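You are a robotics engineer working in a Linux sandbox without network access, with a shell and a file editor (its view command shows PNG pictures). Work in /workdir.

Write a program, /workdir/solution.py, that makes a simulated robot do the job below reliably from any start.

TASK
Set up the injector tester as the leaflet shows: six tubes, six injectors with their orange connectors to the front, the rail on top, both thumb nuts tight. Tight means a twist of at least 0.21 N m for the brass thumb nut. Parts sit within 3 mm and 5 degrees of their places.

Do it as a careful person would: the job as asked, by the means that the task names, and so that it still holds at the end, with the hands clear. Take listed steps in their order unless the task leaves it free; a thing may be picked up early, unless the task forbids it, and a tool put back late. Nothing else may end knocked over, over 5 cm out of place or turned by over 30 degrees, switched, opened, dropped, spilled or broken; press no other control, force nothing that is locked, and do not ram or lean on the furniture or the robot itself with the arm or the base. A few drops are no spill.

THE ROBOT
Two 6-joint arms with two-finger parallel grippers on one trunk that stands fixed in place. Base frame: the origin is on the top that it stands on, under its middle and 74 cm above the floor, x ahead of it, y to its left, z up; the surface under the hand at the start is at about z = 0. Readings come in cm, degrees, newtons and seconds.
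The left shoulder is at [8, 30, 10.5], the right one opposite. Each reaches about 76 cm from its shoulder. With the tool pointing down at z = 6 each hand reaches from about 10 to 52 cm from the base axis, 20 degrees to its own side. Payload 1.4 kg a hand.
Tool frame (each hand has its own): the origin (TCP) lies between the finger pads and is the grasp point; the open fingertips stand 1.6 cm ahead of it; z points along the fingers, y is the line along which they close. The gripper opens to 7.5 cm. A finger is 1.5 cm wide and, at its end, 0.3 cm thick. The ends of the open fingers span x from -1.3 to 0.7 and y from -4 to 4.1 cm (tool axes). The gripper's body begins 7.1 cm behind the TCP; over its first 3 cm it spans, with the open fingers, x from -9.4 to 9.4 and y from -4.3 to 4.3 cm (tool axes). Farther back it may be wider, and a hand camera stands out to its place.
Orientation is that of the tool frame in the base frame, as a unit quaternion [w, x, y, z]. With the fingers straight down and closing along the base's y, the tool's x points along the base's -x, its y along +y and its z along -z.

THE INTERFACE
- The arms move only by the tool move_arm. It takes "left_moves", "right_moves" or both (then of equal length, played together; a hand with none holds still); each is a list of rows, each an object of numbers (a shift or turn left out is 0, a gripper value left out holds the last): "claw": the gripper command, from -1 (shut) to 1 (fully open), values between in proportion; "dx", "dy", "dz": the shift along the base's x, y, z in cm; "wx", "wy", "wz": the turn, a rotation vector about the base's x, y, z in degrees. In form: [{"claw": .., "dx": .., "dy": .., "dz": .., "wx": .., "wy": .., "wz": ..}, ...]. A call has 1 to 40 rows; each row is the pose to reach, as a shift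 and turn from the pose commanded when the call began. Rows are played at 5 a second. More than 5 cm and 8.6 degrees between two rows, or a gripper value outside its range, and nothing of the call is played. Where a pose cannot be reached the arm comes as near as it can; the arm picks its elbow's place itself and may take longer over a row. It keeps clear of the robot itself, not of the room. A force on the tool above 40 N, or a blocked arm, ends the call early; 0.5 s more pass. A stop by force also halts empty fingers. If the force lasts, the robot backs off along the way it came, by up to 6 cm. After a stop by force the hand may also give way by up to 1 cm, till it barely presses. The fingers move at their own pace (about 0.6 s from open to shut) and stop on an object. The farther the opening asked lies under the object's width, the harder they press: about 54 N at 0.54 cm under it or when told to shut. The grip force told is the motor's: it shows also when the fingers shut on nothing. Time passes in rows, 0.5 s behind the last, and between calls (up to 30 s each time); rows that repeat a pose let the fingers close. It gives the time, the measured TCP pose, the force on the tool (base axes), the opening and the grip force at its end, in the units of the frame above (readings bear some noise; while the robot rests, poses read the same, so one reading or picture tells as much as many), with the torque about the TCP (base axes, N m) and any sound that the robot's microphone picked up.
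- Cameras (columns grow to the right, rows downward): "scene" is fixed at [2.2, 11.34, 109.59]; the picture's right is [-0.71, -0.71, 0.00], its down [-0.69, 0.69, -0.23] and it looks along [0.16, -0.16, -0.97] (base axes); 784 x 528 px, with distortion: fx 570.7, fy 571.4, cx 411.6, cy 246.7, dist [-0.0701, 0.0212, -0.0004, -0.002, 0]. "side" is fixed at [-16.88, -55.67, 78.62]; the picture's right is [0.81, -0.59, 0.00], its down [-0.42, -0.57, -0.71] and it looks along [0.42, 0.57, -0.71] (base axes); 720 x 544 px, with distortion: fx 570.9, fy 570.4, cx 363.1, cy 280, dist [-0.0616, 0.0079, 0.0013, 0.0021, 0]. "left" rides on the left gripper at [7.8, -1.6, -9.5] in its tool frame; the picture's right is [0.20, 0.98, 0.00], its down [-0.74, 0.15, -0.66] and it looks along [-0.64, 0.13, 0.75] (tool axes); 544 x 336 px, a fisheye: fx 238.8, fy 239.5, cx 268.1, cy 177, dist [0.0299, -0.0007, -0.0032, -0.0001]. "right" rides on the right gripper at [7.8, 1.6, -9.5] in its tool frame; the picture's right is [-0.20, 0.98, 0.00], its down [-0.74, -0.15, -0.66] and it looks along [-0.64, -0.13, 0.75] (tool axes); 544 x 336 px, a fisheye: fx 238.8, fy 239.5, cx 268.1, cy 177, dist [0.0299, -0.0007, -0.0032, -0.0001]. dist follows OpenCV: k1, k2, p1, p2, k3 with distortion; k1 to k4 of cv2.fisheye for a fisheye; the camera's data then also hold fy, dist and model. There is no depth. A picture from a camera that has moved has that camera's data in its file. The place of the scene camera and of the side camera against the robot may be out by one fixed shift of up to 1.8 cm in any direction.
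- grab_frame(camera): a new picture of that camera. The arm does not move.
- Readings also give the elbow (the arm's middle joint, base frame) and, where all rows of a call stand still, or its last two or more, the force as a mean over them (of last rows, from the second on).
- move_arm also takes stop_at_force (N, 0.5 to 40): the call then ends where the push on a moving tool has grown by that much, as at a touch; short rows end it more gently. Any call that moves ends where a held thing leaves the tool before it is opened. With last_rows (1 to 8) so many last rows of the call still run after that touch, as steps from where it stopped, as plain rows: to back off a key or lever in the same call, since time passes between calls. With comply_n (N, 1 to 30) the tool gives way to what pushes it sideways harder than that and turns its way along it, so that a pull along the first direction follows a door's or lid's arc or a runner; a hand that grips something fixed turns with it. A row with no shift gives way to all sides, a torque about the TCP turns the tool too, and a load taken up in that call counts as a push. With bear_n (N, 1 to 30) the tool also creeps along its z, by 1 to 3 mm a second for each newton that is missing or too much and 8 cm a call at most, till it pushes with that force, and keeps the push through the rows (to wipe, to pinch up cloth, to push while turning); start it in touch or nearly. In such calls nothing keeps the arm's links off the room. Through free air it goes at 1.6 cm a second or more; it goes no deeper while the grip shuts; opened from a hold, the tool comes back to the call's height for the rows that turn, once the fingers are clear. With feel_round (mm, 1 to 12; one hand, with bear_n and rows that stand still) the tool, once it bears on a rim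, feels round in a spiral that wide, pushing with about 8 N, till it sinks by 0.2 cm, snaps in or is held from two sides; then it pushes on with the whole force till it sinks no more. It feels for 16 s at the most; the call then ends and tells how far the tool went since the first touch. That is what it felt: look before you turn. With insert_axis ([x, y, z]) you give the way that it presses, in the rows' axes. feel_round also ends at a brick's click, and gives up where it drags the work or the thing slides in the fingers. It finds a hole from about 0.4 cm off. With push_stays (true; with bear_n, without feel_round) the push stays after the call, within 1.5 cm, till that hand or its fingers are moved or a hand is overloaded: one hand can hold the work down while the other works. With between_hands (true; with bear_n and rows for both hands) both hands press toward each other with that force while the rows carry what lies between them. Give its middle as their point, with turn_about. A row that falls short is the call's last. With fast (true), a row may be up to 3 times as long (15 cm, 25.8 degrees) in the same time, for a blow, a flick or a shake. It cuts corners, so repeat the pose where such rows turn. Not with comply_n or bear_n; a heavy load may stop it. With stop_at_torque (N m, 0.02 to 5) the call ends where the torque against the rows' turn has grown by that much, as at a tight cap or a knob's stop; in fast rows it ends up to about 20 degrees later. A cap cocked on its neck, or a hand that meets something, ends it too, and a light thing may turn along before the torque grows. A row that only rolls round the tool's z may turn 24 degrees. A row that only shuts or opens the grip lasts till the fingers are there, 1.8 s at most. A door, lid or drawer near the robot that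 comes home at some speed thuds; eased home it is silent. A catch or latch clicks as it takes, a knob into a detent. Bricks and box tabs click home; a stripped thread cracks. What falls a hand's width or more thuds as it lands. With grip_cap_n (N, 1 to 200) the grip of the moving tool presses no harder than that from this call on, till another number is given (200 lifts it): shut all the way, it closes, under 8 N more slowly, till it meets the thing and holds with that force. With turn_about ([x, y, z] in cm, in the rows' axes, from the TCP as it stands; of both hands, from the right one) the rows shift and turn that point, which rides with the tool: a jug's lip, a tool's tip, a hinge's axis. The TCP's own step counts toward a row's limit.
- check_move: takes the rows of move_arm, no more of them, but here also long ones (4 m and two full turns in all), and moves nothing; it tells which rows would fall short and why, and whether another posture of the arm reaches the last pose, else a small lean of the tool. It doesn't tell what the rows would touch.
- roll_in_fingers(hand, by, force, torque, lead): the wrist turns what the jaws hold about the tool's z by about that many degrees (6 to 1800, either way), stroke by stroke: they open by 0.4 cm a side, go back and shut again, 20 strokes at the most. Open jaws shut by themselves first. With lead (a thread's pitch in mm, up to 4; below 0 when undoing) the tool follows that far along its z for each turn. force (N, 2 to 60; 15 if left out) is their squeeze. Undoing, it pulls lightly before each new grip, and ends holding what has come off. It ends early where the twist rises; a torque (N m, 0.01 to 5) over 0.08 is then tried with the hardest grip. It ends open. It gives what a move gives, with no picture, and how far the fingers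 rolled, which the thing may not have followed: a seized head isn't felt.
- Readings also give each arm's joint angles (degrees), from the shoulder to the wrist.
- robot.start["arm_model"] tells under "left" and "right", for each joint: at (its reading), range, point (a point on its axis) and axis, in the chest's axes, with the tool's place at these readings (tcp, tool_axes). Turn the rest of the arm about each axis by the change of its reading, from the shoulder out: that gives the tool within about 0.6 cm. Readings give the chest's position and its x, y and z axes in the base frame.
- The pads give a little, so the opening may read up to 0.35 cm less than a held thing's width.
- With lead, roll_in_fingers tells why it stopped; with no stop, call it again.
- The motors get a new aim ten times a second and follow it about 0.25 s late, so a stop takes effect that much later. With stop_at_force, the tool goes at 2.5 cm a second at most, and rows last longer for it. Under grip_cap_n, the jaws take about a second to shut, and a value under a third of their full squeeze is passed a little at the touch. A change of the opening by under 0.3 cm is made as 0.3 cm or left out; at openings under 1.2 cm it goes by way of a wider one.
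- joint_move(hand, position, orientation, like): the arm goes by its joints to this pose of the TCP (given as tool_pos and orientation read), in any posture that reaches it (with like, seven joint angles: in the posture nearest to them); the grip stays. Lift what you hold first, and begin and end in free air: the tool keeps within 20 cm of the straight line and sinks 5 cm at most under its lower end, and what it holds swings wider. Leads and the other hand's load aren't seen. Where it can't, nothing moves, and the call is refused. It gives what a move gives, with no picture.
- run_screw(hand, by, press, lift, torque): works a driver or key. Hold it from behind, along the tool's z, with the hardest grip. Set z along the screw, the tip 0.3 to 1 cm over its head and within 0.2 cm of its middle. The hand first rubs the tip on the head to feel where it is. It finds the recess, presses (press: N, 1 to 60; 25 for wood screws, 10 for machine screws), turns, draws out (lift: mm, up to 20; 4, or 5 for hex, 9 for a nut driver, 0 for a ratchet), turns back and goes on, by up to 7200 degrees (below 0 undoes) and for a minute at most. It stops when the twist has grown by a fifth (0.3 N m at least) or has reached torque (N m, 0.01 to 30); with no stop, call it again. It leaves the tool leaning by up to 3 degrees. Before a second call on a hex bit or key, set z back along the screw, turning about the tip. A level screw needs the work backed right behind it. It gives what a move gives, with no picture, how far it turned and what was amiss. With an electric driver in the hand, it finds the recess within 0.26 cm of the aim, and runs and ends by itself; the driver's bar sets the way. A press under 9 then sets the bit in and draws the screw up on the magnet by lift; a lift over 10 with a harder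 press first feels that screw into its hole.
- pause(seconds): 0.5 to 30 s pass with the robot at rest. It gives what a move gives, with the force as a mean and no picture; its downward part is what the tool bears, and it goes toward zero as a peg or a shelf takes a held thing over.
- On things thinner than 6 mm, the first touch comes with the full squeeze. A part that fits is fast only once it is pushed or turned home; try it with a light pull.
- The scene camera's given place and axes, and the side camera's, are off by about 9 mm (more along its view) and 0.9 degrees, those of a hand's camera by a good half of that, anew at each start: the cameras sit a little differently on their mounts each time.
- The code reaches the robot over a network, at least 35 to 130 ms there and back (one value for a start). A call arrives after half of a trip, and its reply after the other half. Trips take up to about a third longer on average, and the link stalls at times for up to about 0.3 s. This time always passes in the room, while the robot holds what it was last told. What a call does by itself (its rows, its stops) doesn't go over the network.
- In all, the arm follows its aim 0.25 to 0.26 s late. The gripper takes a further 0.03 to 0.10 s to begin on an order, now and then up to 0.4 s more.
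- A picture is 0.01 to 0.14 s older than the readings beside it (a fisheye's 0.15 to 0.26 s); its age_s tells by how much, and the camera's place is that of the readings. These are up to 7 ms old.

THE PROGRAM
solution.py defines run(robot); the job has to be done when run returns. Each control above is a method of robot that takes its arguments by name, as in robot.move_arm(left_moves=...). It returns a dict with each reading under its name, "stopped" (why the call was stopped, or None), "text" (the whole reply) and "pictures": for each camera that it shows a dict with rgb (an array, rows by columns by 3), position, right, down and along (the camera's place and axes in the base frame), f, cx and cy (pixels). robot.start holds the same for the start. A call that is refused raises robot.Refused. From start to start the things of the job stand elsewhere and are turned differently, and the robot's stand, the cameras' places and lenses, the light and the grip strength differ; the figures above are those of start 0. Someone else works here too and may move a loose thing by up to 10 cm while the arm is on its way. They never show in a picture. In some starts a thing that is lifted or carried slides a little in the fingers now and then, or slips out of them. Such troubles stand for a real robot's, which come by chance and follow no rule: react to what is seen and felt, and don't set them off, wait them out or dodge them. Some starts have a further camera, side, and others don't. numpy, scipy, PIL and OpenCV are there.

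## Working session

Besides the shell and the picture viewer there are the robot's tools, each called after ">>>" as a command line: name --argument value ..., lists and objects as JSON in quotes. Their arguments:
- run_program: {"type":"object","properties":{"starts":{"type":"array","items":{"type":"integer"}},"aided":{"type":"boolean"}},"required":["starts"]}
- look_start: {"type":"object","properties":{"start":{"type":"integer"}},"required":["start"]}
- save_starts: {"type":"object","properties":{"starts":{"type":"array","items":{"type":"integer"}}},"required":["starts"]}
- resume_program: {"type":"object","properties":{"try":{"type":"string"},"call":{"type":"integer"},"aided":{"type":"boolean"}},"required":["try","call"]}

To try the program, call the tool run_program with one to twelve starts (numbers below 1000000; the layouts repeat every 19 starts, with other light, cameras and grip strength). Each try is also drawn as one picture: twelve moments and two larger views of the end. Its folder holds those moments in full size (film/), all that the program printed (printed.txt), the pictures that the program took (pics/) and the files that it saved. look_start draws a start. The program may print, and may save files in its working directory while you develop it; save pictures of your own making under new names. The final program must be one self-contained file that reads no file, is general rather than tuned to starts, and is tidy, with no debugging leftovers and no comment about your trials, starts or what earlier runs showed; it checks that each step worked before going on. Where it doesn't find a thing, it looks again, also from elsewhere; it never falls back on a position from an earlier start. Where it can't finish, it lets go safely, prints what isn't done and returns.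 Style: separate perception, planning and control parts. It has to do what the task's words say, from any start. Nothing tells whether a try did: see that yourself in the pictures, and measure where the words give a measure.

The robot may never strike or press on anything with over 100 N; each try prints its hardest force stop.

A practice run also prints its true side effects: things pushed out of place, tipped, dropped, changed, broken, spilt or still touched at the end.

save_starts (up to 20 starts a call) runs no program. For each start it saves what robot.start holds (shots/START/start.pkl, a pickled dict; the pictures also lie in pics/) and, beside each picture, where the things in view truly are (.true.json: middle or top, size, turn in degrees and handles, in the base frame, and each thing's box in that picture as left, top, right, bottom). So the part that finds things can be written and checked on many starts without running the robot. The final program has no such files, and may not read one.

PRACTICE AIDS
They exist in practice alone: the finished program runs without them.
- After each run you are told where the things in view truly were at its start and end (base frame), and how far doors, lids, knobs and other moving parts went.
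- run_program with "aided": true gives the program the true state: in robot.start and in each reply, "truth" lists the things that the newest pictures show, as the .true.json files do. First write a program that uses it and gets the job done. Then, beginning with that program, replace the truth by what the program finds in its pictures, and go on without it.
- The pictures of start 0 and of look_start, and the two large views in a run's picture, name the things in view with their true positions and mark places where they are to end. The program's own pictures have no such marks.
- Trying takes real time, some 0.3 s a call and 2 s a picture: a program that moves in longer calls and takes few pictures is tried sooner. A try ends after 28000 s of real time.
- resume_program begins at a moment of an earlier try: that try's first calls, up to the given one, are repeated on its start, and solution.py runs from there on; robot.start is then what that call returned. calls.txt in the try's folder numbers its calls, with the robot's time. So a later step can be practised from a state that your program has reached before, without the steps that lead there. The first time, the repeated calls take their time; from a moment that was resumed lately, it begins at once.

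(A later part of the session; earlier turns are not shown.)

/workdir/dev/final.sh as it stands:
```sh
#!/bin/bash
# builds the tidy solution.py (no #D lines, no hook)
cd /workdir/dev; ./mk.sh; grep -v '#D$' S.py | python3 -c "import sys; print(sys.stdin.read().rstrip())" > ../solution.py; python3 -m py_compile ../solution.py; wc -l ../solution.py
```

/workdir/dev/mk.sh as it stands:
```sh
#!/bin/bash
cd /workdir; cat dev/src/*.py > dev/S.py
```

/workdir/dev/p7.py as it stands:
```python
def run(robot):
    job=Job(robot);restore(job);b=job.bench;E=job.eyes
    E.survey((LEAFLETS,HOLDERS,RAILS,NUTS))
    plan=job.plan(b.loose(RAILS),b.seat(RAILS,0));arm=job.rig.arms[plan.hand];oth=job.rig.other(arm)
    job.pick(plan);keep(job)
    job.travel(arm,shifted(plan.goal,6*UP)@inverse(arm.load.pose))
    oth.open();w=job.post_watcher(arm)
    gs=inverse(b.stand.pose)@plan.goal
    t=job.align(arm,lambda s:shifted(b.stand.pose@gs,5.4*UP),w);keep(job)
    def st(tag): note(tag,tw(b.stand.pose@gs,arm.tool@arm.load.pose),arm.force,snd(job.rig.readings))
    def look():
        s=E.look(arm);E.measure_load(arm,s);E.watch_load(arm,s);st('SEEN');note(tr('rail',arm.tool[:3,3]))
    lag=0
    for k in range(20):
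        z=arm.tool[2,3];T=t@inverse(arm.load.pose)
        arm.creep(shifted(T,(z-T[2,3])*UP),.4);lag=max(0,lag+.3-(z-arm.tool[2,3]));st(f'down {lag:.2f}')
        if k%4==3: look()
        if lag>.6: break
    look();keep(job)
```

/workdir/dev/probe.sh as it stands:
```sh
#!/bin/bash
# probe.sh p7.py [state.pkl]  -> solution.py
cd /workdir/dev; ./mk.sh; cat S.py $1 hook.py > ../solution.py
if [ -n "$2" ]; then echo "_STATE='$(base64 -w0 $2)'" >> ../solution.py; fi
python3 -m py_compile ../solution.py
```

```bash
cd /workdir; rm -rf dev/src_v11; cp -r dev/src dev/src_v11; grep -h "SPIN\|SHUT\|SWEEP\|TROUBLE\|slack\|twists\|bear" runs/048_start408/notes.txt | sed 's/\[\[.*//; s/, 0, \[18.*//; s/\(SHUT [0-9.]*\).*/\1/; s/\(SWEEP [0-9.]*\).*/\1/' | cut -c1-130 | awk '/SPIN|SHUT|SWEEP/{printf "%s | ", $0; next}{print ""; printf "%s", $0}' | sed 's/SPIN //g; s/true/t/g' | cut -c1-900; cd dev; python3 spinplot.py 048_start408 0 830
```

```text
[0] TROUBLE turned {3}
[9] slack -0.07 ([31.5, 40.2, 19.6], 24.0
[19] bear -0.28 True 2 ([31.5, 9.8, 19.5], -60.0
[32] slack -0.17 ([31.5, 40.2, 19.6], 119.0
[42] bear -0.22 True 2 ([31.5, 9.8, 19.5], -60.0[50] 0 4.29 0.66 t 4.00  | [53] SHUT 1.41 | [56] 0 -0.06 0.65 t -1.00  | [59] 1 0.75 0.64 t 1.00  | [65] SHUT 1.41 | [68] 1 -0.11 0.68 t -1.00  | [71] 2 -1.54 0.68 t -2.00  | [74] SHUT 1.39 | [77] 2 0.19 0.77 t 0.00  | [80] 3 60.24 0.77 t 64.00  | [83] SWEEP 60.24 | [86] 3 51.33 0.82 t 51.00  | [89] SWEEP 51.33 | [92] 3 3.89 0.68 t 4.00  | [95] SHUT 1.39 | [98] 3 1.40 0.65 t 1.00  | [101] 4 1.68 0.70 t 1.00  | [104] SHUT 1.39 | [107] 4 2.40 0.74 t 1.00  | [110] 5 0.50 0.71 t 0.00  | [113] SHUT 1.39 | [116] 5 0.18 0.71 t 0.00  | 
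[124] bear 0.22 False 30 ([31.5, 40.2, 19.6], 7.0
[128] bear -0.14 True 16 ([31.5, 40.2, 19.5], -54.0
[132] bear -0.04 True 1 ([31.5, 40.2, 19.5], -52.0
[147] twists 0.03 [0.   0.4  0.49 0.24 0.26 0.57] ([31.5, 40.2, 19.5], -54.0
[157] twists 0.03 [0.   0.42 0.48 0.21 0.39 0.61] ([31.5, 40.2, 19.5], -54.0
[167] bear -0.22 True 2 ([31.5, 9.8, 19.5], -60.0
[183] twists 0.04 [0.   0.15 0.58 0.4  0.17 0.35 0.61] ([31.5, 9.8, 19.5], -60.0
[190] twists 0.04 [0.   0.16 0.59 0.46] ([31.5, 9.8, 19.5], -60.0
[211] twists 0.04 [0.   0.56 0.42 0.19 0.37 0.6 ] ([31.5, 40.2, 19.5], -54.0
[220] twists 0.04 [0.   0.38 0.48 0.16 0.29 0.58] ([31.5, 40.2, 19.5], -54.0
[228] twists 0.04 [0.   0.44 0.37 0.21 0.35 0.66] ([31.5, 40.2, 19.5], -54.0
[236] twists 0.04 [0.   0.42 0.5  0.19 0.31 0.62] ([31.5, 40.2, 19.5], -54.0[242] 0 0.24 0.69 t -1.00  | [245] 1 -0.98 0.75 t -1.00  | [248] 2 0.32 0.75 t 0.00  | [251] 3 1.54 0.71 t 1.00  | [254] 4 1.08 0.71 t 1.00  | [257] 5 -0.01 0.70 t 0.00  | 
[257] TROUBLE turned {5}
[265] slack -0.54 ([31.5, 9.8, 19.5], -60.0
[276] slack -0.23 ([31.5, 40.2, 19.6], -9.0
[288] slack -0.52 ([31.5, 9.8, 19.5], -59.0
[299] slack -0.14 ([31.5, 40.2, 19.6], 38.0
[310] slack -0.37 ([31.5, 9.8, 19.5], -31.0
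[321] slack -0.16 ([31.5, 40.2, 19.6], 85.0
[332] slack -0.06 ([31.5, 9.8, 19.6], 63.0
[342] bear 0.12 False 30 ([31.5, 40.2, 19.5], -34.0
[347] bear -0.04 True 8 ([31.5, 40.2, 19.5], -51.0
[359] slack -0.09 ([31.5, 9.8, 19.6], 158.0
[369] bear -0.06 True 1 ([31.5, 40.2, 19.5], -48.0[376] 0 0.15 0.75 t -1.00  | [379] SHUT 1.41 | [382] 0 0.20 0.59 t -1.00  | [385] 1 -1.03 0.73 t -1.00  | [388] SHUT 1.39 | [391] 1 -0.21 0.68 t 0.00  | [394] 2 3.05 0.71 t 3.00  | [400] SHUT 1.41 | [403] 2 -0.67 0.71 t -1.00  | [406] 3 4.15 0.64 t 4.00  | [409] SHUT 1.41 | [412] 3 1.63 0.71 t 1.00  | [415] 4 1.80 0.72 t 1.00  | [418] SHUT 1.41 | [421] 4 1.19 0.70 t 1.00  | [424] 5 -0.07 0.68 t 0.00  | [427] SHUT 1.39 | [430] 5 0.41 0.73 t 0.00  | 
[439] bear -0.05 True 2 ([31.5, 40.2, 19.5], -48.0
[458] twists 0.03 [0.   0.27 0.38 0.28 0.29 0.6  0.36 0.21 0.41 0.51] ([31.5, 40.2, 19.5], -54.0
[467] twists 0.03 [0.   0.46 0.39 0.23 0.29 0.63] ([31.5, 40.2, 19.5], -54.0
[475] twists 0.03 [0.   0.46 0.44 0.19 0.3  0.63] ([31.5, 40.2, 19.5], -54.0
[485] bear 0.17 False 30 ([31.5, 9.8, 19.6], 39.0
[490] bear -0.18 True 16 ([31.5, 9.8, 19.5], -25.0
[494] bear -0.22 True 1 ([31.5, 9.8, 19.5], -26.0
[507] twists 0.01 [0.   0.3  0.47 0.57] ([31.5, 9.8, 19.5], -40.0
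[528] twists 0.03 [0.   0.5  0.39 0.22 0.33 0.65] ([31.5, 40.2, 19.5], -54.0
[540] twists 0.03 [0.   0.4  0.36 0.22 0.35 0.62 0.41 0.2  0.44] ([31.5, 40.2, 19.5], -54.0
[546] twists 0.03 [0.   0.48 0.45] ([31.5, 40.2, 19.5], -54.0[552] 0 0.46 0.71 t -1.00  | [555] 1 0.04 0.75 t 0.00  | [558] 2 3.08 0.70 t 3.00  | [561] 3 -3.40 0.77 t -4.00  | [564] 4 13.83 0.77 t 14.00  | [567] 5 0.27 0.78 t 0.00  | 
[567] TROUBLE turned {4}
[575] slack -0.21 ([31.5, 9.8, 19.6], 32.0
[585] bear -0.04 True 1 ([31.5, 40.2, 19.5], -50.0
[597] slack -0.22 ([31.5, 9.8, 19.6], 127.0
[607] bear -0.09 True 2 ([31.5, 40.2, 19.5], -47.0[614] 0 0.67 0.70 t -1.00  | [619] SHUT 1.41 | [622] 0 -0.69 0.57 t -1.00  | [625] 1 -0.13 0.73 t 0.00  | [627] SHUT 1.39 | [630] 1 -0.24 0.72 t 0.00  | [633] 2 3.31 0.69 t 3.00  | [637] SHUT 1.39 | [640] 2 0.90 0.75 t 0.00  | [643] 3 -3.33 0.75 t -4.00  | [649] SHUT 1.41 | [652] 3 1.14 0.76 t 1.00  | [655] 4 13.60 0.76 t 14.00  | [658] SHUT 1.39 | [661] 4 0.41 0.69 t 0.00  | [664] 5 0.30 0.75 t 0.00  | [670] SHUT 1.41 | [673] 5 -1.02 0.76 t -1.00  | 
[681] bear -0.03 True 2 ([31.5, 40.2, 19.5], -50.0
[699] twists 0.02 [0.   0.29 0.43 0.2  0.31 0.67 0.4  0.16 0.45] ([31.5, 40.2, 19.5], -54.0
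[708] twists 0.02 [0.   0.48 0.38 0.27 0.35 0.58] ([31.5, 40.2, 19.5], -54.0
[714] twists 0.02 [0.   0.46 0.5 ] ([31.5, 40.2, 19.5], -54.0
[724] bear 0.17 False 30 ([31.5, 9.8, 19.6], 9.0
[728] bear -0.10 True 8 ([31.5, 9.8, 19.5], -23.0
[741] twists 0.04 [0.   0.31 0.5  0.56] ([31.5, 9.8, 19.5], -39.0
[766] twists 0.03 [0.   0.23 0.43 0.28 0.29 0.55 0.37 0.17 0.39 0.6 ] ([31.5, 40.2, 19.5], -54.0
[779] twists 0.03 [0.   0.41 0.42 0.11 0.32 0.61 0.38 0.21 0.4  0.6 ] ([31.5, 40.2, 19.5], -54.0
[792] twists 0.03 [0.   0.37 0.38 0.25 0.33 0.63 0.33 0.2  0.43 0.59] ([31.5, 40.2, 19.5], -54.0
[804] twists 0.03 [0.   0.38 0.42 0.19 0.34 0.63 0.41 0.22 0.45] ([31.5, 40.2, 19.5], -54.0[810] 0 0.32 0.60 t -1.00  | [813] 1 -0.42 0.75 t 0.00  | [816] 2 0.66 0.76 t 0.00  | [819] 3 2.49 0.77 t 1.00  | [822] 4 0.26 0.72 t 0.00  | [825] 5 -1.54 0.73 t -1.00  | 
```

View /workdir/v/a.png

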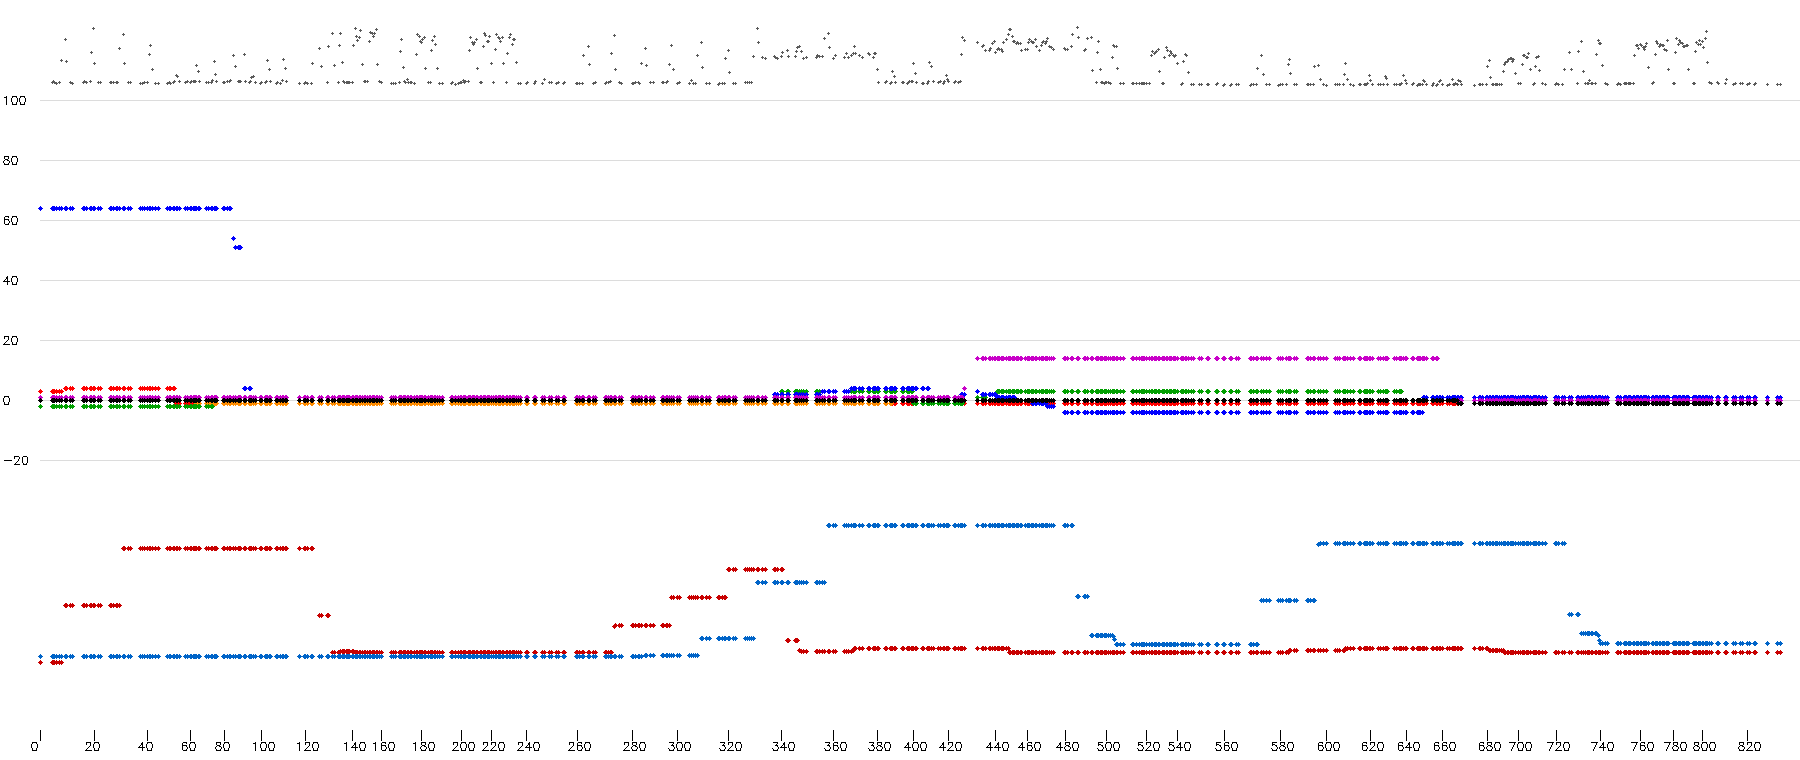

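```bash
cd /workdir/dev; cat p0.py; ./probe.sh p0.py && echo built
```

```text
built
```

>>> run_program --starts '[407,408,1103,412,413,414,415,416,417,418,420,421]' --aided true

```text
start 407: the program ran to its end; ended at 2668 s after 1020 calls; force stops 0; side effects: none; picture: runs/049_start407/film.png
truly, at the start (base frame, cm): measuring tube middle [19.8, 17.1, 5.0], turned -62.0 degrees; fuel injector middle [22.0, -30.0, 4.0], turned -99.0 degrees; measuring tube middle [26.1, 22.0, 5.0], turned -141.0 degrees; fuel injector middle [21.2, -34.9, 4.0], turned -99.0 degrees; measuring tube middle [24.3, 30.7, 5.0], turned -103.0 degrees; fuel injector middle [20.5, -39.9, 4.0], turned -99.0 degrees; measuring tube middle [33.0, 19.7, 5.0], turned -91.0 degrees; fuel injector middle [28.4, -31.0, 4.0], turned -99.0 degrees; measuring tube middle [32.6, 26.2, 5.0], turned -110.0 degrees; fuel injector middle [27.7, -35.9, 4.0], turned -99.0 degrees; measuring tube middle [46.3, 34.1, 5.0], turned -86.0 degrees; fuel injector middle [26.9, -40.8, 4.0], turned -99.0 degrees; red fuel rail middle [43.9, -3.6, 2.1], turned 99.0 degrees; brass thumb nut middle [42.1, 23.2, 1.0], turned -53.0 degrees; brass thumb nut middle [46.3, -28.2, 1.0], turned -179.0 degrees; injector holder middle [25.0, -35.5, 1.1], turned -99.0 degrees
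truly, at the end (base frame, cm): measuring tube middle [31.5, 6.5, 7.0], turned -92.0 degrees; fuel injector middle [30.8, -7.3, 13.8], turned -88.0 degrees; measuring tube middle [31.5, -11.9, 7.0], turned -160.0 degrees; fuel injector middle [30.8, -2.7, 13.8], turned -89.0 degrees; measuring tube middle [31.5, -2.7, 7.0], turned 157.0 degrees; fuel injector middle [30.8, -11.9, 13.8], turned -90.0 degrees; measuring tube middle [31.5, 1.9, 7.0], turned -161.0 degrees; fuel injector middle [30.8, 1.9, 13.8], turned -90.0 degrees; measuring tube middle [31.5, -16.5, 7.0], turned -130.0 degrees; fuel injector middle [30.8, 6.5, 13.8], turned -89.0 degrees; measuring tube middle [31.5, -7.3, 7.0], turned -146.0 degrees; fuel injector middle [30.8, -16.5, 13.8], turned -90.0 degrees; red fuel rail middle [31.5, -5.0, 18.0], turned 90.0 degrees; brass thumb nut middle [31.5, 10.2, 19.6], turned -39.0 degrees; brass thumb nut middle [31.5, -20.2, 19.5], turned -101.0 degrees; injector holder middle [25.0, -35.5, 1.1], turned -99.0 degrees
All steps are carried out.
 [1020] calls 1020 real 3639.02 in calls 1828.32

start 408: the program ran to its end; ended at 1968 s after 971 calls; force stops 0; side effects: none; picture: runs/049_start408/film.png
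truly, at the start (base frame, cm): measuring tube middle [23.6, 47.7, 5.0], turned 67.0 degrees; fuel injector middle [19.7, -4.9, 4.0], turned -93.0 degrees; measuring tube middle [17.3, 57.4, 5.0], turned -103.0 degrees; fuel injector middle [19.4, -9.9, 4.0], turned -93.0 degrees; measuring tube middle [25.4, 57.7, 5.0], turned -148.0 degrees; fuel injector middle [19.1, -14.9, 4.0], turned -93.0 degrees; measuring tube middle [33.1, 49.9, 5.0], turned -101.0 degrees; fuel injector middle [26.2, -5.3, 4.0], turned -93.0 degrees; measuring tube middle [42.9, 56.5, 5.0], turned -1.0 degrees; fuel injector middle [25.9, -10.3, 4.0], turned -93.0 degrees; measuring tube middle [37.1, 65.2, 5.0], turned -85.0 degrees; fuel injector middle [25.6, -15.2, 4.0], turned -93.0 degrees; red fuel rail middle [46.8, 20.9, 2.1], turned -108.0 degrees; brass thumb nut middle [42.2, 51.4, 1.0], turned -125.0 degrees; brass thumb nut middle [40.2, -2.5, 1.0], turned -78.0 degrees; injector holder middle [23.2, -10.1, 1.1], turned -93.0 degrees
truly, at the end (base frame, cm): measuring tube middle [31.5, 18.1, 7.0], turned -114.0 degrees; fuel injector middle [30.7, 31.9, 13.8], turned -88.0 degrees; measuring tube middle [31.5, 36.5, 7.0], turned -124.0 degrees; fuel injector middle [30.7, 13.5, 13.8], turned -89.0 degrees; measuring tube middle [31.5, 31.9, 7.0], turned 102.0 degrees; fuel injector middle [30.8, 18.1, 13.8], turned -88.0 degrees; measuring tube middle [31.5, 13.5, 7.0], turned -161.0 degrees; fuel injector middle [30.7, 36.5, 13.8], turned -89.0 degrees; measuring tube middle [31.5, 27.3, 7.0], turned -101.0 degrees; fuel injector middle [30.8, 27.3, 13.8], turned -90.0 degrees; measuring tube middle [31.5, 22.7, 7.0], turned -169.0 degrees; fuel injector middle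 [30.8, 22.7, 13.8], turned -88.0 degrees; red fuel rail middle [31.5, 25.0, 18.0], turned -90.0 degrees; brass thumb nut middle [31.5, 9.8, 19.5], turned 161.0 degrees; brass thumb nut middle [31.5, 40.2, 19.5], turned -103.0 degrees
All steps are carried out.
 [971] calls 971 real 2985.11 in calls 1871.38

start 1103: the program ran to its end; ended at 2340 s after 969 calls; force stops 0; side effects: none; picture: runs/049_start1103/film.png
truly, at the start (base frame, cm): measuring tube middle [20.3, 22.6, 5.0], turned -126.0 degrees; fuel injector middle [26.6, -25.2, 4.0], turned -83.0 degrees; measuring tube middle [27.7, 33.5, 5.0], turned -116.0 degrees; fuel injector middle [27.2, -30.2, 4.0], turned -83.0 degrees; measuring tube middle [15.8, 34.4, 5.0], turned 81.0 degrees; fuel injector middle [27.9, -35.2, 4.0], turned -83.0 degrees; measuring tube middle [40.2, 27.4, 5.0], turned 157.0 degrees; fuel injector middle [33.1, -24.4, 4.0], turned -83.0 degrees; measuring tube middle [46.0, 34.2, 5.0], turned -76.0 degrees; fuel injector middle [33.7, -29.4, 4.0], turned -83.0 degrees; measuring tube middle [34.4, 47.6, 5.0], turned -75.0 degrees; fuel injector middle [34.3, -34.3, 4.0], turned -83.0 degrees; red fuel rail middle [45.9, 5.5, 2.1], turned -85.0 degrees; brass thumb nut middle [48.0, 25.8, 1.0], turned -120.0 degrees; brass thumb nut middle [40.9, -21.4, 1.0], turned -86.0 degrees; injector holder middle [31.0, -29.7, 1.1], turned -83.0 degrees
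truly, at the end (base frame, cm): measuring tube middle [31.5, 7.3, 7.0], turned 173.0 degrees; fuel injector middle [30.8, -6.5, 13.8], turned -90.0 degrees; measuring tube middle [31.5, 16.5, 7.0], turned 144.0 degrees; fuel injector middle [30.8, 2.7, 13.8], turned -90.0 degrees; measuring tube middle [31.5, 2.7, 7.0], turned -66.0 degrees; fuel injector middle [30.8, 7.3, 13.8], turned -90.0 degrees; measuring tube middle [31.5, -1.9, 7.0], turned 7.0 degrees; fuel injector middle [30.7, 11.9, 13.8], turned -90.0 degrees; measuring tube middle [31.5, 11.9, 7.0], turned -152.0 degrees; fuel injector middle [30.8, 16.5, 13.8], turned -91.0 degrees; measuring tube middle [31.5, -6.5, 7.0], turned 175.0 degrees; fuel injector middle [30.8, -1.9, 13.8], turned -90.0 degrees; red fuel rail middle [31.5, 5.0, 18.0], turned -90.0 degrees; brass thumb nut middle [31.5, 20.2, 19.5], turned -173.0 degrees; brass thumb nut middle [31.5, -10.2, 19.5], turned 65.0 degrees
All steps are carried out.
[466] TROUBLE the left arm stopped: stopped in row 3 (left hand): the held thing [969] calls 969 real 2932.58 in calls 1640.71

start 412: the program ran to its end; ended at 2763 s after 1029 calls; force stops 0; side effects: none; picture: runs/049_start412/film.png
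truly, at the start (base frame, cm): measuring tube middle [12.4, 9.7, 5.0], turned -86.0 degrees; fuel injector middle [19.2, -32.1, 4.0], turned -91.0 degrees; measuring tube middle [15.0, 26.0, 5.0], turned -120.0 degrees; fuel injector middle [19.1, -37.1, 4.0], turned -91.0 degrees; measuring tube middle [31.2, 33.5, 5.0], turned -112.0 degrees; fuel injector middle [19.0, -42.1, 4.0], turned -91.0 degrees; measuring tube middle [31.8, 12.1, 5.0], turned -116.0 degrees; fuel injector middle [25.7, -32.2, 4.0], turned -91.0 degrees; measuring tube middle [24.3, 24.9, 5.0], turned -58.0 degrees; fuel injector middle [25.6, -37.2, 4.0], turned -91.0 degrees; measuring tube middle [22.9, 31.5, 5.0], turned -123.0 degrees; fuel injector middle [25.5, -42.2, 4.0], turned -91.0 degrees; red fuel rail middle [35.1, -8.2, 2.1], turned 80.0 degrees; brass thumb nut middle [38.4, 14.9, 1.0], turned -58.0 degrees; brass thumb nut middle [36.6, -28.8, 1.0], turned -85.0 degrees; injector holder middle [22.9, -37.2, 1.1], turned -91.0 degrees
truly, at the end (base frame, cm): measuring tube middle [21.5, -16.5, 7.0], turned -96.0 degrees; fuel injector middle [20.8, -7.3, 13.8], turned -88.0 degrees; measuring tube middle [21.5, -7.3, 7.0], turned 148.0 degrees; fuel injector middle [20.8, -2.6, 13.8], turned -90.0 degrees; measuring tube middle [21.5, 6.5, 7.0], turned 148.0 degrees; fuel injector middle [20.7, -11.9, 13.8], turned -90.0 degrees; measuring tube middle [21.5, -11.9, 7.0], turned 124.0 degrees; fuel injector middle [20.8, 6.5, 13.8], turned -88.0 degrees; measuring tube middle [21.5, 1.9, 7.0], turned -56.0 degrees; fuel injector middle [20.7, -16.5, 13.8], turned -90.0 degrees; measuring tube middle [21.5, -2.7, 7.0], turned 145.0 degrees; fuel injector middle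 [20.7, 1.9, 13.8], turned -88.0 degrees; red fuel rail middle [21.5, -5.0, 18.0], turned 90.0 degrees; brass thumb nut middle [21.5, 10.2, 19.6], turned -157.0 degrees; brass thumb nut middle [21.5, -20.2, 19.5], turned 41.0 degrees; injector holder middle [22.9, -37.1, 1.1], turned -91.0 degrees
All steps are carried out.
[504] TROUBLE the left arm stopped: stopped in row 3 (left hand): the held thing [1029] calls 1029 real 3534.14 in calls 1771.84

start 413: the program ran to its end; ended at 2110 s after 994 calls; force stops 0; side effects: none; picture: runs/049_start413/film.png
truly, at the start (base frame, cm): measuring tube middle [21.8, -1.3, 5.0], turned -67.0 degrees; fuel injector middle [24.6, -53.5, 4.0], turned -106.0 degrees; measuring tube middle [29.1, 2.1, 5.0], turned -91.0 degrees; fuel injector middle [23.2, -58.3, 4.0], turned -106.0 degrees; measuring tube middle [26.6, 14.4, 5.0], turned 61.0 degrees; fuel injector middle [21.9, -63.1, 4.0], turned -106.0 degrees; measuring tube middle [43.6, 2.5, 5.0], turned -68.0 degrees; fuel injector middle [30.9, -55.3, 4.0], turned -106.0 degrees; measuring tube middle [37.7, 3.1, 5.0], turned -168.0 degrees; fuel injector middle [29.5, -60.1, 4.0], turned -106.0 degrees; measuring tube middle [35.2, 15.8, 5.0], turned -83.0 degrees; fuel injector middle [28.1, -64.9, 4.0], turned -106.0 degrees; red fuel rail middle [43.4, -20.8, 2.1], turned -99.0 degrees; brass thumb nut middle [51.8, 2.7, 1.0], turned -114.0 degrees; brass thumb nut middle [43.9, -52.7, 1.0], turned -113.0 degrees; leaflet middle [62.6, -28.9, 13.3], turned -85.0 degrees
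truly, at the end (base frame, cm): measuring tube middle [31.5, -13.5, 7.0], turned -106.0 degrees; fuel injector middle [30.8, -18.1, 13.8], turned -91.0 degrees; measuring tube middle [31.5, -36.5, 7.0], turned -91.0 degrees; fuel injector middle [30.7, -27.3, 13.8], turned -88.0 degrees; measuring tube middle [31.5, -18.1, 7.0], turned 61.0 degrees; fuel injector middle [30.8, -13.5, 13.8], turned -90.0 degrees; measuring tube middle [31.5, -22.7, 7.0], turned -89.0 degrees; fuel injector middle [30.8, -22.7, 13.8], turned -90.0 degrees; measuring tube middle [31.5, -31.9, 7.0], turned -158.0 degrees; fuel injector middle [30.8, -31.9, 13.8], turned -89.0 degrees; measuring tube middle [31.5, -27.3, 7.0], turned -74.0 degrees; fuel injector middle [30.7, -36.5, 13.8], turned -91.0 degrees; red fuel rail middle [31.5, -25.0, 18.0], turned 90.0 degrees; brass thumb nut middle [31.5, -40.2, 19.5], turned -146.0 degrees; brass thumb nut middle [31.5, -9.8, 19.5], turned -102.0 degrees; injector holder middle [26.9, -59.4, 1.1], turned -106.0 degrees
All steps are carried out.
[290] TROUBLE the right arm stopped: stopped in row 25 (right hand): the held th
[413] TROUBLE there is no room to take the injector as planned [] [994] calls 994 real 2975.06 in calls 1603.91

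start 414: the program ran to its end; ended at 2413 s after 964 calls; force stops 0; side effects: none; picture: runs/049_start414/film.png
truly, at the start (base frame, cm): measuring tube middle [42.3, 30.4, 5.0], turned -84.0 degrees; fuel injector middle [28.3, -22.6, 4.0], turned -95.0 degrees; measuring tube middle [21.5, 25.3, 5.0], turned -71.0 degrees; fuel injector middle [27.8, -27.6, 4.0], turned -95.0 degrees; measuring tube middle [24.6, 45.9, 5.0], turned -120.0 degrees; fuel injector middle [27.4, -32.6, 4.0], turned -95.0 degrees; measuring tube middle [28.1, 31.2, 5.0], turned 111.0 degrees; fuel injector middle [34.8, -23.2, 4.0], turned -95.0 degrees; measuring tube middle [37.6, 37.6, 5.0], turned -58.0 degrees; fuel injector middle [34.3, -28.2, 4.0], turned -95.0 degrees; measuring tube middle [38.7, 47.5, 5.0], turned -62.0 degrees; fuel injector middle [33.8, -33.2, 4.0], turned -95.0 degrees; red fuel rail middle [46.9, 7.0, 2.1], turned 97.0 degrees; brass thumb nut middle [44.5, 35.5, 1.0], turned 80.0 degrees; brass thumb nut middle [48.3, -19.4, 1.0], turned -108.0 degrees; injector holder middle [31.6, -28.0, 1.1], turned -95.0 degrees
truly, at the end (base frame, cm): measuring tube middle [31.5, 7.3, 7.0], turned -153.0 degrees; fuel injector middle [30.7, -6.5, 13.8], turned -90.0 degrees; measuring tube middle [31.5, 2.7, 7.0], turned -151.0 degrees; fuel injector middle [30.8, 7.3, 13.8], turned -91.0 degrees; measuring tube middle [31.5, 16.5, 7.0], turned 121.0 degrees; fuel injector middle [30.8, 2.7, 13.8], turned -89.0 degrees; measuring tube middle [31.5, -6.5, 7.0], turned 72.0 degrees; fuel injector middle [30.8, 12.0, 13.8], turned -92.0 degrees; measuring tube middle [31.5, 11.9, 7.0], turned -76.0 degrees; fuel injector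 middle [30.8, -1.9, 13.8], turned -90.0 degrees; measuring tube middle [31.5, -1.9, 7.0], turned 137.0 degrees; fuel injector middle [30.7, 16.4, 13.8], turned -89.0 degrees; red fuel rail middle [31.5, 5.0, 18.0], turned 90.0 degrees; brass thumb nut middle [31.5, 20.2, 19.5], turned 95.0 degrees; brass thumb nut middle [31.5, -10.2, 19.5], turned -65.0 degrees
All steps are carried out.
[529] TROUBLE something is not where it was [] [964] calls 964 real 3072.67 in calls 1574.31

start 415: the program ran to its end; ended at 2019 s after 920 calls; force stops 0; side effects: none; picture: runs/049_start415/film.png
truly, at the start (base frame, cm): measuring tube middle [17.3, 22.5, 5.0], turned -93.0 degrees; fuel injector middle [25.2, -27.5, 4.0], turned -112.0 degrees; measuring tube middle [28.5, 26.0, 5.0], turned -91.0 degrees; fuel injector middle [23.3, -32.1, 4.0], turned -112.0 degrees; measuring tube middle [20.0, 33.9, 5.0], turned -84.0 degrees; fuel injector middle [21.4, -36.8, 4.0], turned -112.0 degrees; measuring tube middle [42.1, 23.9, 5.0], turned -66.0 degrees; fuel injector middle [31.2, -29.9, 4.0], turned -112.0 degrees; measuring tube middle [35.1, 25.8, 5.0], turned -53.0 degrees; fuel injector middle [29.3, -34.6, 4.0], turned -112.0 degrees; measuring tube middle [33.7, 33.2, 5.0], turned -115.0 degrees; fuel injector middle [27.5, -39.2, 4.0], turned -112.0 degrees; red fuel rail middle [50.0, -5.8, 2.1], turned -93.0 degrees; brass thumb nut middle [41.2, 16.0, 1.0], turned -83.0 degrees; brass thumb nut middle [39.5, -33.5, 1.0], turned -109.0 degrees; injector holder middle [26.8, -33.5, 1.1], turned -112.0 degrees
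truly, at the end (base frame, cm): measuring tube middle [31.5, -2.7, 7.0], turned -161.0 degrees; fuel injector middle [30.8, 1.9, 13.8], turned -90.0 degrees; measuring tube middle [31.5, 6.5, 7.0], turned -140.0 degrees; fuel injector middle [30.7, -2.7, 13.8], turned -90.0 degrees; measuring tube middle [31.5, -7.3, 7.0], turned 135.0 degrees; fuel injector middle [30.8, -7.3, 13.8], turned -91.0 degrees; measuring tube middle [31.5, -11.9, 7.0], turned -128.0 degrees; fuel injector middle [30.8, 6.5, 13.8], turned -92.0 degrees; measuring tube middle [31.5, 1.9, 7.0], turned -44.0 degrees; fuel injector middle [30.8, -16.5, 13.8], turned -90.0 degrees; measuring tube middle [31.5, -16.5, 7.0], turned -135.0 degrees; fuel injector middle [30.7, -11.9, 13.8], turned -90.0 degrees; red fuel rail middle [31.5, -5.0, 18.0], turned -90.0 degrees; brass thumb nut middle [31.5, 10.2, 19.5], turned -100.0 degrees; brass thumb nut middle [31.5, -20.2, 19.5], turned -59.0 degrees
All steps are carried out.
 [920] calls 920 real 2469.38 in calls 1413.79

start 416: the program ran to its end; ended at 2598 s after 1066 calls; force stops 0; side effects: none; picture: runs/049_start416/film.png
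truly, at the start (base frame, cm): measuring tube middle [22.0, 10.4, 5.0], turned -104.0 degrees; fuel injector middle [28.6, -36.6, 4.0], turned -75.0 degrees; measuring tube middle [22.9, 25.8, 5.0], turned -124.0 degrees; fuel injector middle [29.8, -41.4, 4.0], turned -75.0 degrees; measuring tube middle [16.4, 31.0, 5.0], turned -115.0 degrees; fuel injector middle [31.1, -46.2, 4.0], turned -75.0 degrees; measuring tube middle [28.3, 18.5, 5.0], turned -72.0 degrees; fuel injector middle [34.8, -34.9, 4.0], turned -75.0 degrees; measuring tube middle [33.2, 26.8, 5.0], turned -72.0 degrees; fuel injector middle [36.1, -39.7, 4.0], turned -75.0 degrees; measuring tube middle [49.6, 33.6, 5.0], turned -4.0 degrees; fuel injector middle [37.4, -44.6, 4.0], turned -75.0 degrees; red fuel rail middle [40.3, -4.7, 2.1], turned -93.0 degrees; brass thumb nut middle [47.2, 6.4, 1.0], turned -84.0 degrees; brass thumb nut middle [47.3, -29.3, 1.0], turned -109.0 degrees; injector holder middle [33.5, -40.4, 1.1], turned -75.0 degrees
truly, at the end (base frame, cm): measuring tube middle [31.5, 6.5, 7.0], turned -95.0 degrees; fuel injector middle [30.8, -11.9, 13.8], turned -90.0 degrees; measuring tube middle [31.5, 1.9, 7.0], turned 174.0 degrees; fuel injector middle [30.7, 1.9, 13.8], turned -90.0 degrees; measuring tube middle [31.5, -2.7, 7.0], turned 145.0 degrees; fuel injector middle [30.7, 6.5, 13.8], turned -91.0 degrees; measuring tube middle [31.5, -11.9, 7.0], turned -52.0 degrees; fuel injector middle [30.8, -7.3, 13.8], turned -89.0 degrees; measuring tube middle [31.5, -7.3, 7.0], turned -100.0 degrees; fuel injector middle [30.8, -2.7, 13.8], turned -90.0 degrees; measuring tube middle [31.5, -16.5, 7.0], turned -124.0 degrees; fuel injector middle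 [30.7, -16.5, 13.8], turned -90.0 degrees; red fuel rail middle [31.5, -5.0, 18.0], turned -90.0 degrees; brass thumb nut middle [31.5, -20.2, 19.5], turned -102.0 degrees; brass thumb nut middle [31.5, 10.2, 19.5], turned -75.0 degrees
All steps are carried out.
[126] TROUBLE the left arm stopped: stopped in row 5 (left hand): the held thing
[522] TROUBLE the right arm stopped: stopped in row 4 (right hand): the held thi
[550] TROUBLE the fingers missed the rail [] [1066] calls 1066 real 3251.94 in calls 1742.29

start 417: the program ran to its end; ended at 1876 s after 883 calls; force stops 0; side effects: none; picture: runs/049_start417/film.png
truly, at the start (base frame, cm): measuring tube middle [18.6, 53.1, 5.0], turned -67.0 degrees; fuel injector middle [22.3, 0.3, 4.0], turned -114.0 degrees; measuring tube middle [23.7, 61.6, 5.0], turned -77.0 degrees; fuel injector middle [20.3, -4.3, 4.0], turned -114.0 degrees; measuring tube middle [13.1, 58.8, 5.0], turned -99.0 degrees; fuel injector middle [18.3, -8.9, 4.0], turned -114.0 degrees; measuring tube middle [28.4, 55.2, 5.0], turned 85.0 degrees; fuel injector middle [28.2, -2.3, 4.0], turned -114.0 degrees; measuring tube middle [38.6, 56.6, 5.0], turned -15.0 degrees; fuel injector middle [26.2, -6.9, 4.0], turned -114.0 degrees; measuring tube middle [30.3, 72.6, 5.0], turned -86.0 degrees; fuel injector middle [24.2, -11.5, 4.0], turned -114.0 degrees; red fuel rail middle [40.0, 28.3, 2.1], turned -72.0 degrees; brass thumb nut middle [43.6, 48.7, 1.0], turned -57.0 degrees; brass thumb nut middle [39.6, 6.1, 1.0], turned -114.0 degrees; leaflet middle [58.9, 18.2, 13.3], turned -88.0 degrees
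truly, at the end (base frame, cm): measuring tube middle [26.5, 23.1, 7.0], turned -128.0 degrees; fuel injector middle [25.8, 18.5, 13.8], turned -90.0 degrees; measuring tube middle [26.5, 32.3, 7.0], turned 124.0 degrees; fuel injector middle [25.7, 36.9, 13.8], turned -89.0 degrees; measuring tube middle [26.5, 41.5, 7.0], turned -50.0 degrees; fuel injector middle [25.8, 23.1, 13.8], turned -89.0 degrees; measuring tube middle [26.5, 27.7, 7.0], turned -95.0 degrees; fuel injector middle [25.7, 41.5, 13.8], turned -91.0 degrees; measuring tube middle [26.5, 18.5, 7.0], turned -157.0 degrees; fuel injector middle [25.8, 27.7, 13.8], turned -89.0 degrees; measuring tube middle [26.5, 36.9, 7.0], turned -105.0 degrees; fuel injector middle [25.8, 32.3, 13.8], turned -87.0 degrees; red fuel rail middle [26.5, 30.0, 18.0], turned -90.0 degrees; brass thumb nut middle [26.5, 14.8, 19.5], turned -56.0 degrees; brass thumb nut middle [26.5, 45.2, 19.5], turned -158.0 degrees
All steps are carried out.
 [883] calls 883 real 2395.06 in calls 1314.48

start 418: the program ran to its end; ended at 2262 s after 966 calls; force stops 0; side effects: none; picture: runs/049_start418/film.png
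truly, at the start (base frame, cm): measuring tube middle [25.7, 26.5, 5.0], turned 5.0 degrees; fuel injector middle [19.3, -30.2, 4.0], turned -70.0 degrees; measuring tube middle [18.5, 27.0, 5.0], turned -117.0 degrees; fuel injector middle [21.0, -34.9, 4.0], turned -70.0 degrees; measuring tube middle [22.3, 40.7, 5.0], turned -124.0 degrees; fuel injector middle [22.7, -39.6, 4.0], turned -70.0 degrees; measuring tube middle [32.1, 26.5, 5.0], turned -86.0 degrees; fuel injector middle [25.5, -28.0, 4.0], turned -70.0 degrees; measuring tube middle [33.2, 33.7, 5.0], turned 93.0 degrees; fuel injector middle [27.1, -32.7, 4.0], turned -70.0 degrees; measuring tube middle [40.5, 34.3, 5.0], turned -102.0 degrees; fuel injector middle [28.8, -37.4, 4.0], turned -70.0 degrees; red fuel rail middle [46.9, 0.4, 2.1], turned -108.0 degrees; brass thumb nut middle [46.9, 28.0, 1.0], turned 69.0 degrees; brass thumb nut middle [49.8, -22.9, 1.0], turned -113.0 degrees; injector holder middle [24.6, -33.7, 1.1], turned -70.0 degrees
truly, at the end (base frame, cm): measuring tube middle [31.5, 11.5, 7.0], turned 7.0 degrees; fuel injector middle [30.8, -2.3, 13.8], turned -89.0 degrees; measuring tube middle [31.5, -2.3, 7.0], turned 154.0 degrees; fuel injector middle [30.7, -6.9, 13.8], turned -90.0 degrees; measuring tube middle [31.5, -11.5, 7.0], turned 167.0 degrees; fuel injector middle [30.8, -11.5, 13.8], turned -89.0 degrees; measuring tube middle [31.5, 2.3, 7.0], turned -145.0 degrees; fuel injector middle [30.8, 2.2, 13.8], turned -88.0 degrees; measuring tube middle [31.5, 6.9, 7.0], turned -15.0 degrees; fuel injector middle [30.7, 6.9, 13.8], turned -90.0 degrees; measuring tube middle [31.5, -6.9, 7.0], turned -131.0 degrees; fuel injector middle [30.8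, 11.5, 13.8], turned -91.0 degrees; red fuel rail middle [31.5, 0.0, 18.1], turned -90.0 degrees; brass thumb nut middle [31.5, 15.2, 19.6], turned 82.0 degrees; brass thumb nut middle [31.5, -15.2, 19.5], turned -56.0 degrees; injector holder middle [24.5, -33.6, 1.1], turned -70.0 degrees
All steps are carried out.
[290] TROUBLE there is no room to take the injector as planned [] [966] calls 966 real 2743.19 in calls 1496.70

start 420: the program ran to its end; ended at 2491 s after 1029 calls; force stops 0; side effects: none; picture: runs/049_start420/film.png
truly, at the start (base frame, cm): measuring tube middle [17.1, 20.0, 5.0], turned -70.0 degrees; fuel injector middle [29.1, -30.9, 4.0], turned -102.0 degrees; measuring tube middle [27.0, 24.4, 5.0], turned 79.0 degrees; fuel injector middle [28.1, -35.8, 4.0], turned -102.0 degrees; measuring tube middle [25.7, 34.5, 5.0], turned -88.0 degrees; fuel injector middle [27.1, -40.7, 4.0], turned -102.0 degrees; measuring tube middle [33.5, 19.8, 5.0], turned -32.0 degrees; fuel injector middle [35.5, -32.2, 4.0], turned -102.0 degrees; measuring tube middle [46.3, 20.5, 5.0], turned -66.0 degrees; fuel injector middle [34.5, -37.1, 4.0], turned -102.0 degrees; measuring tube middle [42.5, 31.3, 5.0], turned -120.0 degrees; fuel injector middle [33.5, -42.0, 4.0], turned -102.0 degrees; red fuel rail middle [46.8, -6.1, 2.1], turned -104.0 degrees; brass thumb nut middle [45.2, 14.5, 1.0], turned -102.0 degrees; brass thumb nut middle [46.0, -28.0, 1.0], turned -112.0 degrees; injector holder middle [31.8, -36.6, 1.1], turned -102.0 degrees
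truly, at the end (base frame, cm): measuring tube middle [31.5, 6.5, 7.0], turned -31.0 degrees; fuel injector middle [30.8, -7.3, 13.8], turned -89.0 degrees; measuring tube middle [31.5, -16.5, 7.0], turned 68.0 degrees; fuel injector middle [30.8, -2.7, 13.8], turned -89.0 degrees; measuring tube middle [31.5, -11.9, 7.0], turned 142.0 degrees; fuel injector middle [30.7, 1.9, 13.8], turned -90.0 degrees; measuring tube middle [31.6, -2.7, 7.0], turned -124.0 degrees; fuel injector middle [30.7, -16.5, 13.8], turned -89.0 degrees; measuring tube middle [31.5, -7.3, 7.0], turned 165.0 degrees; fuel injector middle [30.8, 6.5, 13.8], turned -89.0 degrees; measuring tube middle [31.5, 1.8, 7.0], turned -171.0 degrees; fuel injector middle [30.7, -12.0, 13.8], turned -89.0 degrees; red fuel rail middle [31.5, -5.0, 18.0], turned -90.0 degrees; brass thumb nut middle [31.5, 10.2, 19.5], turned -132.0 degrees; brass thumb nut middle [31.5, -20.2, 19.5], turned 4.0 degrees
All steps are carried out.
[240] TROUBLE the tube is not in the fingers as it should be []
[254] NOT SEATED tube 2 [1029] calls 1029 real 3382.65 in calls 1752.92

start 421: the program ran to its end; ended at 2372 s after 1025 calls; force stops 0; side effects: none; picture: runs/049_start421/film.png
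truly, at the start (base frame, cm): measuring tube middle [24.3, 28.7, 5.0], turned -56.0 degrees; fuel injector middle [15.1, -16.1, 4.0], turned -75.0 degrees; measuring tube middle [28.6, 35.4, 5.0], turned -104.0 degrees; fuel injector middle [16.3, -21.0, 4.0], turned -75.0 degrees; measuring tube middle [17.0, 42.8, 5.0], turned -31.0 degrees; fuel injector middle [17.6, -25.8, 4.0], turned -75.0 degrees; measuring tube middle [40.8, 34.3, 5.0], turned -87.0 degrees; fuel injector middle [21.4, -14.5, 4.0], turned -75.0 degrees; measuring tube middle [49.0, 34.3, 5.0], turned -66.0 degrees; fuel injector middle [22.6, -19.3, 4.0], turned -75.0 degrees; measuring tube middle [38.7, 41.6, 5.0], turned 8.0 degrees; fuel injector middle [23.9, -24.2, 4.0], turned -75.0 degrees; red fuel rail middle [44.1, 8.9, 2.1], turned -105.0 degrees; brass thumb nut middle [47.9, 28.9, 1.0], turned -90.0 degrees; brass thumb nut middle [33.2, -19.5, 1.0], turned -66.0 degrees; injector holder middle [20.0, -20.0, 1.1], turned -75.0 degrees
truly, at the end (base frame, cm): measuring tube middle [31.5, 7.3, 7.0], turned -145.0 degrees; fuel injector middle [30.8, 11.8, 13.8], turned -89.0 degrees; measuring tube middle [31.5, 16.5, 7.0], turned 175.0 degrees; fuel injector middle [30.7, 7.3, 13.8], turned -89.0 degrees; measuring tube middle [31.5, 2.7, 7.0], turned 178.0 degrees; fuel injector middle [30.8, 2.7, 13.8], turned -91.0 degrees; measuring tube middle [31.5, -6.5, 7.0], turned -128.0 degrees; fuel injector middle [30.8, 16.5, 13.8], turned -89.0 degrees; measuring tube middle [31.5, -1.9, 7.0], turned -135.0 degrees; fuel injector middle [30.8, -6.5, 13.8], turned -90.0 degrees; measuring tube middle [31.5, 11.9, 7.0], turned -122.0 degrees; fuel injector middle [30.8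, -1.9, 13.8], turned -91.0 degrees; red fuel rail middle [31.5, 5.0, 18.0], turned -90.0 degrees; brass thumb nut middle [31.5, 20.2, 19.5], turned -163.0 degrees; brass thumb nut middle [31.5, -10.2, 19.5], turned 40.0 degrees
All steps are carried out.
[323] TROUBLE the left arm stopped: stopped in row 3 (left hand): the held thing
[554] TROUBLE something is not where it was [] [1025] calls 1025 real 2918.20 in calls 1591.88
```

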